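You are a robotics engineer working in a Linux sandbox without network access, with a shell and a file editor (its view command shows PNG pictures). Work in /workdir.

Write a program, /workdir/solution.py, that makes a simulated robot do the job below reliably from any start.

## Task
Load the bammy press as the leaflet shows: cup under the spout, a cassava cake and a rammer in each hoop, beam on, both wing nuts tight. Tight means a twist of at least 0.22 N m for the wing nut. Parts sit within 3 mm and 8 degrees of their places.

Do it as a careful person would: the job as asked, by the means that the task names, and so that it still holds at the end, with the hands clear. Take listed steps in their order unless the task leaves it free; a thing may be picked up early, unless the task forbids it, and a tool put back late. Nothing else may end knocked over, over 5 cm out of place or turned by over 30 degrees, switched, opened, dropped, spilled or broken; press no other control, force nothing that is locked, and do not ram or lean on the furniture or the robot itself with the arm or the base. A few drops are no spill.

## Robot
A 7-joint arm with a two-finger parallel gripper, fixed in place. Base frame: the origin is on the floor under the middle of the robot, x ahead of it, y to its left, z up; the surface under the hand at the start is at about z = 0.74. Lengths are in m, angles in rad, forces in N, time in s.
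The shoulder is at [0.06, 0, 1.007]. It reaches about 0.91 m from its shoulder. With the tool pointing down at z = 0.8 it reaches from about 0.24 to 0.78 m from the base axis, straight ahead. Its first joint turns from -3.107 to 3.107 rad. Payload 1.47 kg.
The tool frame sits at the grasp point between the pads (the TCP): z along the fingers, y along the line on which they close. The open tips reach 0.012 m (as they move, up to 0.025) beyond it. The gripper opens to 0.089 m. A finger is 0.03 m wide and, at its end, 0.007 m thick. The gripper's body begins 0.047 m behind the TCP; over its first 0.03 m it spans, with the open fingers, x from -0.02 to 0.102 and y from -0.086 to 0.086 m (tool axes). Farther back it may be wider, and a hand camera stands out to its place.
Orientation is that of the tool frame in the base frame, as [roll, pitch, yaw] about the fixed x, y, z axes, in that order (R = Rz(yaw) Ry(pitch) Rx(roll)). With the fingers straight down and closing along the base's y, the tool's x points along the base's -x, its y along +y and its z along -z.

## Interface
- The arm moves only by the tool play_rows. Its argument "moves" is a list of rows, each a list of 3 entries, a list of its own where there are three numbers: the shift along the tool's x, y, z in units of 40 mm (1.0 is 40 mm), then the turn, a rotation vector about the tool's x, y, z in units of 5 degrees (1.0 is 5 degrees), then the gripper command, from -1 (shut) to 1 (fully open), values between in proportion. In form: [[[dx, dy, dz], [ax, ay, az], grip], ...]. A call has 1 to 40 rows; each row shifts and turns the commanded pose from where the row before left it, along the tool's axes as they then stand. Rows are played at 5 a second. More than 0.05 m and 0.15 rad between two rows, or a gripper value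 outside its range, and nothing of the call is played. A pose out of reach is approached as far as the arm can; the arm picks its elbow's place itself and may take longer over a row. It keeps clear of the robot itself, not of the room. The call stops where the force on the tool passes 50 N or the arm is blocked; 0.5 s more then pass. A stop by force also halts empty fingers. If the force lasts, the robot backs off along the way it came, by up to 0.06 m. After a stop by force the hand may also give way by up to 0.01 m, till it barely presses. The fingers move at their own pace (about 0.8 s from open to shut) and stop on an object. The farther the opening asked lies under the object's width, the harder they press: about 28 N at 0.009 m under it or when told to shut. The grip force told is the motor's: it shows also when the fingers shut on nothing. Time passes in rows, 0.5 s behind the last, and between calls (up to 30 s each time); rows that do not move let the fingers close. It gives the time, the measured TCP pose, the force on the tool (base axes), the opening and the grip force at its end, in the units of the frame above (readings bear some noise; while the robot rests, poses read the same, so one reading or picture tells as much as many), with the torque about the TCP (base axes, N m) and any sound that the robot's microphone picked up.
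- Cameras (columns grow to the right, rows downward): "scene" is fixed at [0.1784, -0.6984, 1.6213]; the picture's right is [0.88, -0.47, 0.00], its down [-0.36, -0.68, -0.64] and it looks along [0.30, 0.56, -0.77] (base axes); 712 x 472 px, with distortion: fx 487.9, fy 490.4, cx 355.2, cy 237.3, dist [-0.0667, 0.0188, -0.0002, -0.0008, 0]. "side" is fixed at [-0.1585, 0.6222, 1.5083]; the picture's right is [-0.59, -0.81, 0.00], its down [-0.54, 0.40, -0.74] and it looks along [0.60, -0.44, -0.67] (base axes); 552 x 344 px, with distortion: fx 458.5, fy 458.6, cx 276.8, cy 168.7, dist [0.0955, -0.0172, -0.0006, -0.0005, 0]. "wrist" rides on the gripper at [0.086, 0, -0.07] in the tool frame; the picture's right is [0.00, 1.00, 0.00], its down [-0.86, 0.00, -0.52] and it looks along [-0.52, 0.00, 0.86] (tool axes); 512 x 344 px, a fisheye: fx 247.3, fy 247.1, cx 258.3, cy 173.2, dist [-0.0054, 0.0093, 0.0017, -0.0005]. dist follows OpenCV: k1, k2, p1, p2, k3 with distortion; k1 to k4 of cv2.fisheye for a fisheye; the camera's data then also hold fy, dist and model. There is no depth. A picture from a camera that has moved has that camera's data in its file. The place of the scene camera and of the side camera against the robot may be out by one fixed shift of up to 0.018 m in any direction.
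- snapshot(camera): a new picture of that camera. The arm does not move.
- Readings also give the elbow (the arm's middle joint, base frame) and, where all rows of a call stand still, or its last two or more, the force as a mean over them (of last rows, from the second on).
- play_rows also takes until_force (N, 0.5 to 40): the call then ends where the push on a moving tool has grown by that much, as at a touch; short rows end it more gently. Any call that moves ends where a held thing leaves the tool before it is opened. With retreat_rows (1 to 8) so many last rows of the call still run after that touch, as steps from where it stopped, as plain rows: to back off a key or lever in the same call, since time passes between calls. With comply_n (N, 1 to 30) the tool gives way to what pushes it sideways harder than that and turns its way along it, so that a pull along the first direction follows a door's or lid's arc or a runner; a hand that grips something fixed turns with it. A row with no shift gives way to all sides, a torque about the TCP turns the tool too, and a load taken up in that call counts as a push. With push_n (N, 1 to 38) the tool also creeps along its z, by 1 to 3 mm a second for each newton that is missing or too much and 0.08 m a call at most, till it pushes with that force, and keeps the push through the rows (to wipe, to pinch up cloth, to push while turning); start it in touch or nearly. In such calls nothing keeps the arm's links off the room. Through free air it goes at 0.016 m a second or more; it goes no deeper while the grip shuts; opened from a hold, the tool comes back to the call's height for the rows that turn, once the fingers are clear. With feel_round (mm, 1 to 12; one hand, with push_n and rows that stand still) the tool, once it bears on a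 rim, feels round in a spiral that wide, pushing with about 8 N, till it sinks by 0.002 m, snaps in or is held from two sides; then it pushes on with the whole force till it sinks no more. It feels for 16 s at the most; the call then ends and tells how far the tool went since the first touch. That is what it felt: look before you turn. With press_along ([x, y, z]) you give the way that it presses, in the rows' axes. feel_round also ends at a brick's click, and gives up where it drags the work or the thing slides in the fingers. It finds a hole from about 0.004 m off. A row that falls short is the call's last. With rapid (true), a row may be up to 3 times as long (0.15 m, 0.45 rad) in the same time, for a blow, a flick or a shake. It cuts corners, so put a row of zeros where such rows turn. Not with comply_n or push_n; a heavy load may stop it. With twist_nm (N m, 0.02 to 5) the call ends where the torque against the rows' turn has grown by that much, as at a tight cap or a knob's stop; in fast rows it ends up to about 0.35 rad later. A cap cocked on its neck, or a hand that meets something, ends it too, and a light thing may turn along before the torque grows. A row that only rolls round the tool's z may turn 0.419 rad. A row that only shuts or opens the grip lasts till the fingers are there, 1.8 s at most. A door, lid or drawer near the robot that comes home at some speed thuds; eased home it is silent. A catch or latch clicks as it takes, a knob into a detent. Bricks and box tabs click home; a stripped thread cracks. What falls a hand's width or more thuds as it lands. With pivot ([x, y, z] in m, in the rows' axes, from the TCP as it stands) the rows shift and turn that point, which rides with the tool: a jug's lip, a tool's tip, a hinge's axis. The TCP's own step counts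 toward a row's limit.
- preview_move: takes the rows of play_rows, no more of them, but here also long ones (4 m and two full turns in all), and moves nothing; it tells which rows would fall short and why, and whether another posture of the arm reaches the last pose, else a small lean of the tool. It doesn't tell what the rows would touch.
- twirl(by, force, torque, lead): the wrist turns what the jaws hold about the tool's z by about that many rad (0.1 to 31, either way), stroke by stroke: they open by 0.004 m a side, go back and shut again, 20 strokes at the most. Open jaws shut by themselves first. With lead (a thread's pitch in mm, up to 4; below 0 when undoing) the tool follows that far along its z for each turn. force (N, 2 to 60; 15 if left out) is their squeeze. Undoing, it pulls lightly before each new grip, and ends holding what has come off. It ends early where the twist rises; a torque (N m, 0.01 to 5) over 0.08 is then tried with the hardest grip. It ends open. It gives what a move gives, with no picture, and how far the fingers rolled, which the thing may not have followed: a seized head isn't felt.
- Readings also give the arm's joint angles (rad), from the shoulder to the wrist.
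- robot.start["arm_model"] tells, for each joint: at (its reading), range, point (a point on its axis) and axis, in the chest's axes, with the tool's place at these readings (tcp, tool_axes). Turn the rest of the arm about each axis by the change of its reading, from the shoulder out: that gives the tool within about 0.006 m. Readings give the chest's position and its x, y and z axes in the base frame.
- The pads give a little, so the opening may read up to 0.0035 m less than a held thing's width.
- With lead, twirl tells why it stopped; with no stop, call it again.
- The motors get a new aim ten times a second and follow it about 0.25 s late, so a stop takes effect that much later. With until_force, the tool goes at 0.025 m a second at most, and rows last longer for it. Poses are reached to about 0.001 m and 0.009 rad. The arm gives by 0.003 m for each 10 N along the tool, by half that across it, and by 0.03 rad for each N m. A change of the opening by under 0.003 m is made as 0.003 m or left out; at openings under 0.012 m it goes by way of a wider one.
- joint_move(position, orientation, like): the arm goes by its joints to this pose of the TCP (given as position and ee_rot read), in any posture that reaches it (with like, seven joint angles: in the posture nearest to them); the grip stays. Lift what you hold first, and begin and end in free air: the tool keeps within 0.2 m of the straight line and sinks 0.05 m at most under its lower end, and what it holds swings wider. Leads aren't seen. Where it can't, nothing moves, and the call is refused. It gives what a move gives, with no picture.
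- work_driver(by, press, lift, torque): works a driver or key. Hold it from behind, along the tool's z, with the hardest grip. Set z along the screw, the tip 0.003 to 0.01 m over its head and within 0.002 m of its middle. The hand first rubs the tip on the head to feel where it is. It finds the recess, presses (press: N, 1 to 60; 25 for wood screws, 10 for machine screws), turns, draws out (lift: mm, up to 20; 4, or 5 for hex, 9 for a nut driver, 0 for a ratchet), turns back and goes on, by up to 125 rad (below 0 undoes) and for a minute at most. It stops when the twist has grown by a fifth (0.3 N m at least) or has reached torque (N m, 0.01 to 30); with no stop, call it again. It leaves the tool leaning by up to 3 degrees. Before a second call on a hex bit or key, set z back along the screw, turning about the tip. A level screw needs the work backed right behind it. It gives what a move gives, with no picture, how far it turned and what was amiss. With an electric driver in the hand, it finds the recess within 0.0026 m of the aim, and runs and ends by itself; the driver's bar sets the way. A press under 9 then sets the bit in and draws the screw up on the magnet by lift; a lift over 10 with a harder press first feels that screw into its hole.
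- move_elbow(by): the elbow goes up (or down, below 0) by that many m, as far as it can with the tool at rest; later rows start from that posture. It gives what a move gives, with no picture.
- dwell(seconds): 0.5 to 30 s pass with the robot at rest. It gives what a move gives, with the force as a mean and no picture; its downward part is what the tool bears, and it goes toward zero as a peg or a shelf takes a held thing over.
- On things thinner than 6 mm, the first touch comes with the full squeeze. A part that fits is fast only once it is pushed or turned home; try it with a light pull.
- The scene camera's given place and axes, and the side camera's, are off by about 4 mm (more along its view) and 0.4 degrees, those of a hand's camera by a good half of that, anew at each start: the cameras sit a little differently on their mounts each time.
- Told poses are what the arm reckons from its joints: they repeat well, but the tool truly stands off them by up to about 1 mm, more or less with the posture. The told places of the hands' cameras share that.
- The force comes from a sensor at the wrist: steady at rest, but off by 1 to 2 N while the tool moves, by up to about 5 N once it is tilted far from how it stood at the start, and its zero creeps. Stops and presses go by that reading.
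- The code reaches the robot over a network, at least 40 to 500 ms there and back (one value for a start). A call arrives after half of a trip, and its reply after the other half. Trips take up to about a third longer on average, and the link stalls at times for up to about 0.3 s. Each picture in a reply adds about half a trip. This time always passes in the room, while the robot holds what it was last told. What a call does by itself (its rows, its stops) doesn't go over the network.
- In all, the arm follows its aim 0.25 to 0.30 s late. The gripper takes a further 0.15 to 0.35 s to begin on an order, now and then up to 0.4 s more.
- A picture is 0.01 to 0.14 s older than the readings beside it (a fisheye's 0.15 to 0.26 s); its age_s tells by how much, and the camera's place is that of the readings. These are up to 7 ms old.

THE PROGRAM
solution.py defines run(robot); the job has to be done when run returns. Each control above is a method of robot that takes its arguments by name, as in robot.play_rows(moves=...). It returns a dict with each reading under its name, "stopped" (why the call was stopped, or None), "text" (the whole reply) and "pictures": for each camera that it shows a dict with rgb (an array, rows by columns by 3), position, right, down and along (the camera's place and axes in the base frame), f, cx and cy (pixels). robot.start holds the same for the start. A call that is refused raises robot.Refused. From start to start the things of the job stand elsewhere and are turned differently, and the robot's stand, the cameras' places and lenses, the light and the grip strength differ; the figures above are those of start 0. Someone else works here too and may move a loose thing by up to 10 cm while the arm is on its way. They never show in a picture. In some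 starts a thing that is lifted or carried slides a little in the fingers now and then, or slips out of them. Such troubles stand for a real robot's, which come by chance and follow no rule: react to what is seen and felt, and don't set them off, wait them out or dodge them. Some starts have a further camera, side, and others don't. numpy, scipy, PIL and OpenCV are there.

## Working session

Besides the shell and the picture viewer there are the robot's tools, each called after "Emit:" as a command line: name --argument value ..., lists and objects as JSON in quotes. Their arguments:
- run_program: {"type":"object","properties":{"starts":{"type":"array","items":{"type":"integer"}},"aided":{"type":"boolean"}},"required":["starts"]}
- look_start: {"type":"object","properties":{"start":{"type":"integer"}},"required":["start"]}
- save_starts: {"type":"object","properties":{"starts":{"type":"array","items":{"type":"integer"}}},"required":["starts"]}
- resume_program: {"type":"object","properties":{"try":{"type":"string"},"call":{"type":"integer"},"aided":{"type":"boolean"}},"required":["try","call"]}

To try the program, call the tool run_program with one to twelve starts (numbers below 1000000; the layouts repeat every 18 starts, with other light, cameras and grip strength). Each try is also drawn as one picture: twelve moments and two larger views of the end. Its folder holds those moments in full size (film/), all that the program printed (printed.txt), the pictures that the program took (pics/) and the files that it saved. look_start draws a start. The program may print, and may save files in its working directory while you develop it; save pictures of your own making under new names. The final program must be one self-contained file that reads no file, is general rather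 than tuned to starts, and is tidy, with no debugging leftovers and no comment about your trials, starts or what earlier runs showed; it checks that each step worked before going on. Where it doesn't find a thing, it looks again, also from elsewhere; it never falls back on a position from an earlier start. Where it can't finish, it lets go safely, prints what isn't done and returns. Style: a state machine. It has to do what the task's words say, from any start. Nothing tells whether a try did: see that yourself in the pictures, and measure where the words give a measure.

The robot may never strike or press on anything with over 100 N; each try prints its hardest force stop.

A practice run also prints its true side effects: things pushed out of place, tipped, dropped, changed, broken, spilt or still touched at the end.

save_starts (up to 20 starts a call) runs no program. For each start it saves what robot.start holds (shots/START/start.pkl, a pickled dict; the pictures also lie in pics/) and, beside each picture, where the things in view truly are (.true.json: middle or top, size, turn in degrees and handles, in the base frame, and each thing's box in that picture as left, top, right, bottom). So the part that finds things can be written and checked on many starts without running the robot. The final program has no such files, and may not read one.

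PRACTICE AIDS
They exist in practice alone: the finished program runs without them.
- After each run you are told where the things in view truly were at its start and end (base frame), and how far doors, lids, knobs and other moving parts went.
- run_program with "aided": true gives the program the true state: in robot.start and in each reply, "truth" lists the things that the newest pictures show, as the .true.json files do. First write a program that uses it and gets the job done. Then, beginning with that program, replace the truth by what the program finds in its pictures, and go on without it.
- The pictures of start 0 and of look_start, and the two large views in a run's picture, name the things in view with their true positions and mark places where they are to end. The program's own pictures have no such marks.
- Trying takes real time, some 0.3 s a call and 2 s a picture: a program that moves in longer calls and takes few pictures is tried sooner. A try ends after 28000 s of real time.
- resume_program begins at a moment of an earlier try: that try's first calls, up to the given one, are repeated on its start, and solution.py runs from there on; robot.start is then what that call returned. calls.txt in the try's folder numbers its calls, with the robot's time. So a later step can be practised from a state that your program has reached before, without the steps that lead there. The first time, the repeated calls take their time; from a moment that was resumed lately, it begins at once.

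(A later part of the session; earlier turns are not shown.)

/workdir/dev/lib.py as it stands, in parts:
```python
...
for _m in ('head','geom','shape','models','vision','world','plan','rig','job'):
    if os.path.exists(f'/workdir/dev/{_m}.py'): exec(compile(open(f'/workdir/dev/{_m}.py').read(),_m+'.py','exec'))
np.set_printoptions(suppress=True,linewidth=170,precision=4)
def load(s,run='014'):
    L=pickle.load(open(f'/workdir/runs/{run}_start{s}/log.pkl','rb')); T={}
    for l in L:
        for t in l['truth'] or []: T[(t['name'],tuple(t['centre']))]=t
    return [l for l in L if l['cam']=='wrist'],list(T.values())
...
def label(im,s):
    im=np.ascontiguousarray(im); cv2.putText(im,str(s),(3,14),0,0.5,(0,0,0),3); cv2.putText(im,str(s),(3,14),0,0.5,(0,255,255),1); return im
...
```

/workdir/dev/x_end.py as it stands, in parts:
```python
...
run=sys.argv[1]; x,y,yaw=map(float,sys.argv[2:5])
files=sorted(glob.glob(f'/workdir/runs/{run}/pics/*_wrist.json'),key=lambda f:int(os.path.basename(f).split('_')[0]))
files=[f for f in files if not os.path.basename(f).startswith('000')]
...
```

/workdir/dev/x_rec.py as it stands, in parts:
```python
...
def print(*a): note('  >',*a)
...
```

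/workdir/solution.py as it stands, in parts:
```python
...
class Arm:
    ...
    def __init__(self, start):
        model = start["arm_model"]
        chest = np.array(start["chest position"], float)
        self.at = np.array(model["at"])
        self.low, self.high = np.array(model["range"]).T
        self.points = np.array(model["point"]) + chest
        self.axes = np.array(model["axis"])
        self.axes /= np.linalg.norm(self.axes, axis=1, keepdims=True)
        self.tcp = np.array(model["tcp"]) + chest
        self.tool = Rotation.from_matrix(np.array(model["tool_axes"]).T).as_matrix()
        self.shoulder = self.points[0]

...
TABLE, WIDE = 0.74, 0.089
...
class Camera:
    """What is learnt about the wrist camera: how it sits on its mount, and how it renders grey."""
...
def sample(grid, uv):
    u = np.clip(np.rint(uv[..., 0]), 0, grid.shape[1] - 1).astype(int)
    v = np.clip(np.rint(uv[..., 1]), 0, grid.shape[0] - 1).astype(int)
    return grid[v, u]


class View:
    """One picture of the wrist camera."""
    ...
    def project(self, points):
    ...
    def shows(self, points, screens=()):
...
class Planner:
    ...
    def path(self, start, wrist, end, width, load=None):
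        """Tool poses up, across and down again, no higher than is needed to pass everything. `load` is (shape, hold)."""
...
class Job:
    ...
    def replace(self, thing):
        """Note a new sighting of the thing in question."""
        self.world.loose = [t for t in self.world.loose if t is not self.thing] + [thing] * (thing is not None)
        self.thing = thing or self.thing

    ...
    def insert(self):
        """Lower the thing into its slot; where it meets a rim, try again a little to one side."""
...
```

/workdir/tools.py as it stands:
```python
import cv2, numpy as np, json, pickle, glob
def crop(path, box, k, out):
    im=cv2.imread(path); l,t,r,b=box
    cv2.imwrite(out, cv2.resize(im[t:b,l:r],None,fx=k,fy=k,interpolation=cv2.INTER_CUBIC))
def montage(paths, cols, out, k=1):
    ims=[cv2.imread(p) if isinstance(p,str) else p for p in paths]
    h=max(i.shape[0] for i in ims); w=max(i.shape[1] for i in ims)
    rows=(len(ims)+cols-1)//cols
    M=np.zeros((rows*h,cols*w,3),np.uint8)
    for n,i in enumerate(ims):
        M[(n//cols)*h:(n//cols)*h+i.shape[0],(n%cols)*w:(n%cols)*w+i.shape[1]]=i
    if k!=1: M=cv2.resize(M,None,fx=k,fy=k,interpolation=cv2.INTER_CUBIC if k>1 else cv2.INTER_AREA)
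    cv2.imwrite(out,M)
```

View /workdir/v/a.png

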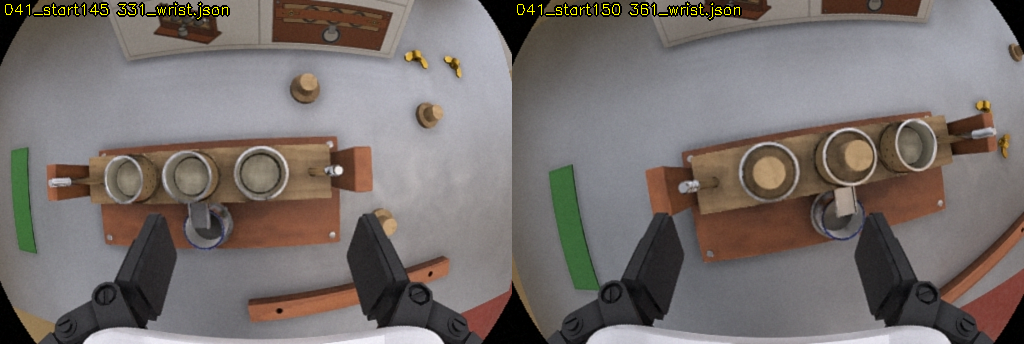

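Emit:
run_program --starts '[156,157,158,159,160,161]' --aided false

```text
start 156: the program ran to its end; ended at 1321 s after 691 calls; force stops 0; side effects: none; picture: runs/042_start156/film.png
truly, at the start (base frame, m): enamel drip cup middle [0.015, -0.687, 0.76], turned -25.0 degrees; drain board middle [0.418, -0.115, 0.749], turned 28.0 degrees; press beam middle [0.091, -0.444, 0.75], turned -135.0 degrees; steel hoop middle [0.568, -0.451, 0.758], turned -178.0 degrees; cassava cake middle [0.637, -0.272, 0.75], turned -64.0 degrees; wooden rammer middle [0.132, -0.51, 0.758], turned -71.0 degrees; steel hoop middle [0.424, -0.563, 0.758], turned 176.0 degrees; cassava cake middle [0.546, -0.308, 0.75], turned -122.0 degrees; wooden rammer middle [0.186, -0.43, 0.758], turned 141.0 degrees; steel hoop middle [0.611, -0.017, 0.758], turned 22.0 degrees; cassava cake middle [0.785, -0.169, 0.753], turned 101.0 degrees; wooden rammer middle [0.315, -0.692, 0.758], turned -115.0 degrees; wing nut middle [0.084, -0.639, 0.749], turned -94.0 degrees; wing nut middle [0.142, -0.735, 0.749], turned -5.0 degrees
truly, at the end (base frame, m): enamel drip cup middle [0.34, -0.412, 0.772], turned 20.0 degrees; drain board middle [0.375, -0.446, 0.807], turned -135.0 degrees; press beam middle [0.385, -0.457, 0.879], turned -135.0 degrees; steel hoop middle [0.434, -0.407, 0.83], turned 161.0 degrees; wooden rammer middle [0.336, -0.506, 0.85], turned -70.0 degrees; steel hoop middle [0.385, -0.456, 0.83], turned 176.0 degrees; wooden rammer middle [0.385, -0.457, 0.85], turned 154.0 degrees; steel hoop middle [0.336, -0.506, 0.83], turned 37.0 degrees; cassava cake middle [0.336, -0.505, 0.822], turned 11.0 degrees; wooden rammer middle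 [0.434, -0.407, 0.85], turned -55.0 degrees; wing nut middle [0.474, -0.368, 0.9], turned 178.0 degrees; wing nut middle [0.297, -0.545, 0.9], turned 137.0 degrees; leaflet middle [0.561, -0.676, 0.873], turned -133.0 degrees
cup in place
drain board in place
hoop in place
take: stopped in row 4: the held thing left the tool; the commanded pose is now the measured one
hoop in place
hoop in place
cake in place
cake in place
cake in place
rammer in place
rammer in place
rammer in place
beam in place
wing nut turned to 0.46 N m
wing nut in place
wing nut turned to 0.41 N m
wing nut in place
the press is loaded

start 157: the program ran to its end; ended at 1384 s after 784 calls; force stops 0; side effects: none; picture: runs/042_start157/film.png
truly, at the start (base frame, m): enamel drip cup middle [0.453, 0.204, 0.76], turned -52.0 degrees; drain board middle [0.263, 0.325, 0.749], turned -39.0 degrees; press beam middle [0.47, 0.039, 0.75], turned 122.0 degrees; steel hoop middle [0.301, 0.449, 0.758], turned -28.0 degrees; cassava cake middle [0.269, 0.176, 0.75], turned 43.0 degrees; wooden rammer middle [0.695, 0.305, 0.758], turned 29.0 degrees; steel hoop middle [0.229, 0.691, 0.758], turned 42.0 degrees; cassava cake middle [0.141, 0.649, 0.75], turned -30.0 degrees; wooden rammer middle [0.735, 0.178, 0.758], turned -117.0 degrees; steel hoop middle [0.411, 0.539, 0.758], turned 174.0 degrees; cassava cake middle [0.18, 0.54, 0.752], turned 54.0 degrees; wooden rammer middle [0.867, -0.038, 0.758], turned 169.0 degrees; wing nut middle [0.581, 0.067, 0.749], turned -42.0 degrees; wing nut middle [0.763, 0.249, 0.749], turned 131.0 degrees
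truly, at the end (base frame, m): enamel drip cup middle [0.481, 0.269, 0.772], turned -57.0 degrees; drain board middle [0.517, 0.305, 0.807], turned -45.0 degrees; press beam middle [0.527, 0.315, 0.879], turned -45.0 degrees; steel hoop middle [0.479, 0.365, 0.83], turned -103.0 degrees; cassava cake middle [0.528, 0.316, 0.822], turned 26.0 degrees; wooden rammer middle [0.528, 0.315, 0.85], turned 43.0 degrees; steel hoop middle [0.578, 0.266, 0.83], turned 71.0 degrees; cassava cake middle [0.578, 0.266, 0.822], turned -130.0 degrees; wooden rammer middle [0.478, 0.365, 0.85], turned -117.0 degrees; steel hoop middle [0.527, 0.316, 0.83], turned 145.0 degrees; cassava cake middle [0.48, 0.364, 0.822], turned -34.0 degrees; wooden rammer middle [0.577, 0.265, 0.85], turned -176.0 degrees; wing nut middle [0.615, 0.226, 0.9], turned -132.0 degrees; wing nut middle [0.438, 0.403, 0.9], turned -110.0 degrees; leaflet middle [0.674, 0.554, 0.873], turned -45.0 degrees
cup in place
drain board in place
hoop in place
hoop in place
hoop in place
cake in place
cake in place
cake in place
rammer in place
rammer in place
rammer in place
beam in place
wing nut turned to 0.51 N m
wing nut in place
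wing nut turned to 0.50 N m
wing nut in place
the press is loaded

start 158: the program ran to its end; ended at 1429 s after 691 calls; force stops 0; side effects: none; picture: runs/042_start158/film.png
truly, at the start (base frame, m): enamel drip cup middle [0.547, -0.538, 0.76], turned -33.0 degrees; drain board middle [0.339, 0.0, 0.749], turned 97.0 degrees; press beam middle [0.31, -0.343, 0.75], turned -95.0 degrees; steel hoop middle [0.618, 0.113, 0.758], turned -113.0 degrees; cassava cake middle [0.654, 0.015, 0.75], turned -114.0 degrees; wooden rammer middle [0.486, -0.654, 0.758], turned 86.0 degrees; steel hoop middle [0.638, -0.23, 0.758], turned -3.0 degrees; cassava cake middle [0.706, 0.212, 0.75], turned -94.0 degrees; wooden rammer middle [0.394, -0.209, 0.758], turned 43.0 degrees; steel hoop middle [0.637, -0.106, 0.758], turned 176.0 degrees; cassava cake middle [0.54, 0.07, 0.75], turned 159.0 degrees; wooden rammer middle [0.425, -0.502, 0.758], turned 118.0 degrees; wing nut middle [0.495, -0.372, 0.749], turned 171.0 degrees; wing nut middle [0.649, -0.413, 0.749], turned 30.0 degrees
truly, at the end (base frame, m): enamel drip cup middle [0.482, -0.15, 0.772], turned 12.0 degrees; drain board middle [0.531, -0.15, 0.807], turned -90.0 degrees; press beam middle [0.545, -0.15, 0.879], turned -90.0 degrees; steel hoop middle [0.545, -0.22, 0.83], turned 173.0 degrees; cassava cake middle [0.545, -0.15, 0.822], turned -130.0 degrees; wooden rammer middle [0.546, -0.221, 0.85], turned 121.0 degrees; steel hoop middle [0.545, -0.08, 0.83], turned -48.0 degrees; cassava cake middle [0.545, -0.22, 0.822], turned -153.0 degrees; wooden rammer middle [0.544, -0.15, 0.85], turned 44.0 degrees; steel hoop middle [0.544, -0.15, 0.83], turned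 176.0 degrees; cassava cake middle [0.544, -0.08, 0.822], turned 63.0 degrees; wooden rammer middle [0.546, -0.08, 0.85], turned 147.0 degrees; wing nut middle [0.545, -0.025, 0.9], turned -136.0 degrees; wing nut middle [0.545, -0.275, 0.9], turned -179.0 degrees; leaflet middle [0.832, -0.097, 0.873], turned -91.0 degrees
cup in place
drain board in place
hoop in place
hoop in place
hoop in place
cake in place
cake in place
cake in place
rammer in place
rammer in place
rammer in place
beam in place
wing nut turned to 0.48 N m
wing nut in place
set_aside: stopped in row 10: the held thing left the tool; the commanded pose is now the measured one
wing nut turned to 0.57 N m
wing nut in place
the press is loaded

start 159: the program ran to its end; ended at 1259 s after 692 calls; force stops 0; side effects: none; picture: runs/042_start159/film.png
truly, at the start (base frame, m): enamel drip cup middle [0.356, -0.216, 0.76], turned -119.0 degrees; drain board middle [0.37, 0.251, 0.749], turned 90.0 degrees; press beam middle [0.42, -0.441, 0.75], turned -81.0 degrees; steel hoop middle [0.735, 0.269, 0.758], turned -88.0 degrees; cassava cake middle [0.503, 0.497, 0.753], turned 42.0 degrees; wooden rammer middle [0.437, -0.184, 0.758], turned -67.0 degrees; steel hoop middle [0.609, 0.246, 0.758], turned -13.0 degrees; cassava cake middle [0.733, 0.17, 0.75], turned -125.0 degrees; wooden rammer middle [0.657, -0.293, 0.758], turned 60.0 degrees; steel hoop middle [0.506, 0.235, 0.758], turned -55.0 degrees; cassava cake middle [0.657, 0.35, 0.75], turned 68.0 degrees; wooden rammer middle [0.417, -0.095, 0.758], turned 124.0 degrees; wing nut middle [0.655, -0.219, 0.749], turned -169.0 degrees; wing nut middle [0.602, -0.392, 0.749], turned 100.0 degrees
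truly, at the end (base frame, m): enamel drip cup middle [0.532, 0.0, 0.772], turned -89.0 degrees; drain board middle [0.58, 0.0, 0.807], turned -90.0 degrees; press beam middle [0.595, 0.001, 0.879], turned 90.0 degrees; steel hoop middle [0.595, -0.07, 0.83], turned -163.0 degrees; cassava cake middle [0.595, -0.068, 0.822], turned -59.0 degrees; wooden rammer middle [0.595, 0.07, 0.85], turned -6.0 degrees; steel hoop middle [0.595, 0.0, 0.83], turned -73.0 degrees; cassava cake middle [0.595, 0.001, 0.822], turned 170.0 degrees; wooden rammer middle [0.595, -0.07, 0.85], turned 60.0 degrees; steel hoop middle [0.595, 0.07, 0.83], turned -10.0 degrees; cassava cake middle [0.595, 0.07, 0.822], turned 75.0 degrees; wooden rammer middle [0.595, 0.001, 0.85], turned 140.0 degrees; wing nut middle [0.595, 0.125, 0.9], turned 51.0 degrees; wing nut middle [0.595, -0.125, 0.9], turned -164.0 degrees; leaflet middle [0.88, 0.02, 0.873], turned -89.0 degrees
cup in place
drain board in place
hoop in place
hoop in place
hoop in place
cake in place
cake in place
cake in place
rammer in place
rammer in place
rammer in place
beam in place
take: stopped in row 3: the held thing left the tool; the commanded pose is now the measured one
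wing nut turned to 0.51 N m
wing nut in place
wing nut turned to 0.57 N m
wing nut in place
the press is loaded

start 160: the program ran to its end; ended at 1288 s after 677 calls; force stops 0; side effects: none; picture: runs/042_start160/film.png
truly, at the start (base frame, m): enamel drip cup middle [0.627, -0.33, 0.76], turned -124.0 degrees; drain board middle [0.348, 0.021, 0.749], turned -76.0 degrees; press beam middle [0.321, -0.359, 0.75], turned 89.0 degrees; steel hoop middle [0.606, 0.418, 0.758], turned -42.0 degrees; cassava cake middle [0.521, 0.212, 0.75], turned 30.0 degrees; wooden rammer middle [0.639, -0.122, 0.758], turned 78.0 degrees; steel hoop middle [0.641, 0.08, 0.758], turned 91.0 degrees; cassava cake middle [0.52, 0.14, 0.75], turned -169.0 degrees; wooden rammer middle [0.637, -0.452, 0.758], turned 151.0 degrees; steel hoop middle [0.738, 0.263, 0.758], turned 4.0 degrees; cassava cake middle [0.304, 0.393, 0.75], turned 128.0 degrees; wooden rammer middle [0.459, -0.354, 0.758], turned 156.0 degrees; wing nut middle [0.557, -0.454, 0.749], turned -71.0 degrees; wing nut middle [0.406, -0.188, 0.749], turned -166.0 degrees; green cutting mat middle [0.51, 0.31, 0.742], turned -90.0 degrees
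truly, at the end (base frame, m): enamel drip cup middle [0.482, -0.099, 0.772], turned -78.0 degrees; drain board middle [0.53, -0.1, 0.807], turned -90.0 degrees; press beam middle [0.546, -0.101, 0.879], turned 90.0 degrees; steel hoop middle [0.544, -0.17, 0.83], turned -132.0 degrees; cassava cake middle [0.545, -0.03, 0.822], turned -44.0 degrees; wooden rammer middle [0.545, -0.1, 0.85], turned 78.0 degrees; steel hoop middle [0.545, -0.1, 0.83], turned 61.0 degrees; cassava cake middle [0.545, -0.101, 0.822], turned 41.0 degrees; wooden rammer middle [0.545, -0.17, 0.85], turned 162.0 degrees; steel hoop middle [0.545, -0.03, 0.83], turned -83.0 degrees; cassava cake middle [0.545, -0.17, 0.822], turned 23.0 degrees; wooden rammer middle [0.546, -0.03, 0.85], turned 171.0 degrees; wing nut middle [0.545, -0.225, 0.9], turned -177.0 degrees; wing nut middle [0.545, 0.025, 0.9], turned -140.0 degrees; leaflet middle [0.805, -0.182, 0.873], turned -94.0 degrees
cup in place
drain board in place
hoop in place
hoop in place
hoop in place
cake in place
cake in place
cake in place
rammer in place
rammer in place
rammer in place
beam in place
bring: stopped in row 8: the held thing left the tool; the commanded pose is now the measured one
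wing nut turned to 0.56 N m
wing nut in place
wing nut turned to 0.47 N m
wing nut in place
the press is loaded

start 161: the program ran to its end; ended at 1457 s after 676 calls; force stops 0; side effects: none; picture: runs/042_start161/film.png
truly, at the start (base frame, m): enamel drip cup middle [0.589, -0.201, 0.76], turned -98.0 degrees; drain board middle [0.324, 0.361, 0.749], turned 100.0 degrees; press beam middle [0.332, -0.168, 0.75], turned -91.0 degrees; steel hoop middle [0.509, 0.575, 0.758], turned 15.0 degrees; cassava cake middle [0.496, 0.298, 0.75], turned 67.0 degrees; wooden rammer middle [0.679, -0.174, 0.758], turned 39.0 degrees; steel hoop middle [0.419, -0.041, 0.758], turned -65.0 degrees; cassava cake middle [0.778, 0.475, 0.75], turned -100.0 degrees; wooden rammer middle [0.44, -0.206, 0.758], turned -137.0 degrees; steel hoop middle [0.641, 0.273, 0.758], turned 143.0 degrees; cassava cake middle [0.565, 0.348, 0.75], turned 98.0 degrees; wooden rammer middle [0.622, -0.313, 0.758], turned -22.0 degrees; wing nut middle [0.514, -0.267, 0.749], turned -109.0 degrees; wing nut middle [0.282, -0.171, 0.749], turned 83.0 degrees; green cutting mat middle [0.51, 0.46, 0.742], turned -90.0 degrees
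truly, at the end (base frame, m): enamel drip cup middle [0.481, 0.05, 0.772], turned -82.0 degrees; drain board middle [0.53, 0.05, 0.807], turned -90.0 degrees; press beam middle [0.545, 0.05, 0.879], turned 90.0 degrees; steel hoop middle [0.545, -0.021, 0.83], turned -90.0 degrees; cassava cake middle [0.545, 0.05, 0.822], turned 9.0 degrees; wooden rammer middle [0.545, 0.05, 0.85], turned 55.0 degrees; steel hoop middle [0.545, 0.05, 0.83], turned -64.0 degrees; cassava cake middle [0.544, -0.02, 0.822], turned -169.0 degrees; wooden rammer middle [0.545, 0.12, 0.85], turned -76.0 degrees; steel hoop middle [0.545, 0.121, 0.83], turned 58.0 degrees; cassava cake middle [0.544, 0.12, 0.822], turned 114.0 degrees; wooden rammer middle [0.545, -0.021, 0.85], turned -22.0 degrees; wing nut middle [0.545, 0.175, 0.9], turned -137.0 degrees; wing nut middle [0.545, -0.075, 0.9], turned -162.0 degrees; leaflet middle [0.808, 0.099, 0.873], turned -95.0 degrees
cup in place
drain board in place
hoop in place
hoop in place
hoop in place
cake in place
cake in place
cake in place
rammer in place
rammer in place
rammer in place
beam in place
set_aside: stopped in row 24: the held thing left the tool; the commanded pose is now the measured one
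wing nut turned to 0.43 N m
wing nut in place
wing nut turned to 0.44 N m
wing nut in place
the press is loaded
```

```bash
cd /workdir; cmp solution.py runs/042_start161/solution.py && cmp solution.py runs/041_start144/solution.py && echo "solution.py is the tested file"
for d in runs/041_start* runs/042_start*; do grep -H ": " $d/printed.txt | sed 's#runs/##; s#/printed.txt##' | cut -c1-95; done
cat runs/04[12]_start*/printed.txt | grep "turned to" | awk '{print $5}' | sort -n | sed -n '1p;$p'; cat runs/04[12]_start*/printed.txt | grep -c "the press is loaded"
cd dev; cat > /tmp/d.py <<'E'
import sys; sys.path.insert(0,'/workdir/dev')
from lib import *
import json,glob
from PIL import Image
ims=[]
for run,c,u in (('042_start156',(0.3854,-0.4561),(0.7071,0.7071)),('042_start157',(0.5268,0.3147),(0.7071,-0.7071))):
    best=None
    for f in sorted(glob.glob(f'/workdir/runs/{run}/pics/*_wrist.json'),key=lambda f:int(os.path.basename(f).split('_')[0]))[20:]:
        p=json.load(open(f))
        if np.hypot(p['position'][0]-c[0],p['position'][1]-c[1])>0.1 or p['along'][2]>-0.95: continue
        p={k:(np.array(v) if isinstance(v,list) else v) for k,v in p.items()}
        p['rgb']=np.array(Image.open(f.replace('.json','.png')).convert('RGB')); v=View(p,WIDE,Camera())
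        pts=np.array([[c[0]+d*u[0],c[1]+d*u[1],0.832] for d in (-0.07,0,0.07)]); col=sample(v.colours,v.project(pts))
        if v.shows(pts).all() and (best is None or (col[:,2]-5*col[:,0]).min()>best[0]): best=(col[:,2]-5*col[:,0]).min(),f,p['rgb']
    ims.append(label(best[2][:,:,::-1],run+' '+os.path.basename(best[1])))
montage(ims,2,'/workdir/v/a.png')
E
python3 /tmp/d.py
```

```text
solution.py is the tested file
041_start144:ease_down: the beam does not go down the rods
041_start145:bring: stopped in row 9: the held thing left the tool; the commanded pose is now t
041_start147:take: stopped in row 3: the held thing left the tool; the commanded pose is now th
041_start149:set_aside: stopped in row 16: the held thing left the tool; the commanded pose is 
041_start149:bring: no free way
041_start154:take: the fingers missed the cake
042_start156:take: stopped in row 4: the held thing left the tool; the commanded pose is now th
042_start158:set_aside: stopped in row 10: the held thing left the tool; the commanded pose is 
042_start159:take: stopped in row 3: the held thing left the tool; the commanded pose is now th
042_start160:bring: stopped in row 8: the held thing left the tool; the commanded pose is now t
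042_start161:set_aside: stopped in row 24: the held thing left the tool; the commanded pose is 
0.36
0.57
18
```

View /workdir/v/a.png

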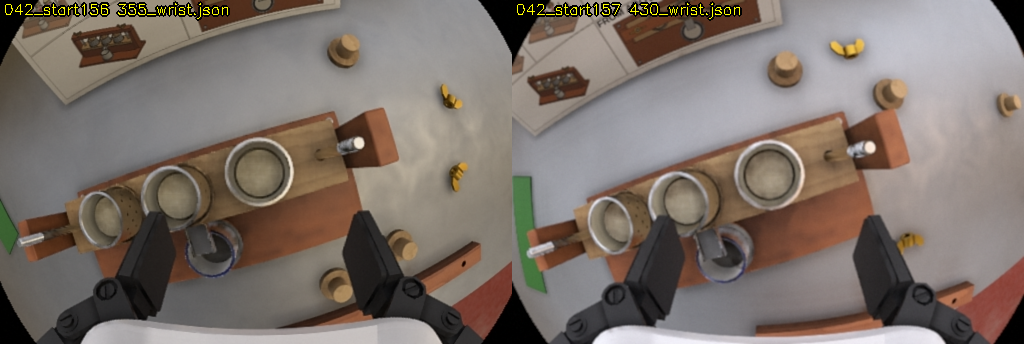

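```bash
cd /workdir && cmp solution.py dev/final_c.txt && echo identical && python3 -c "import ast;ast.parse(open('solution.py').read());print('parses')" && wc -l solution.py && grep -nE "open\(|truth|pickle|imwrite|np\.load|np\.save" solution.py | head
```

```text
identical
parses
1879 solution.py
```

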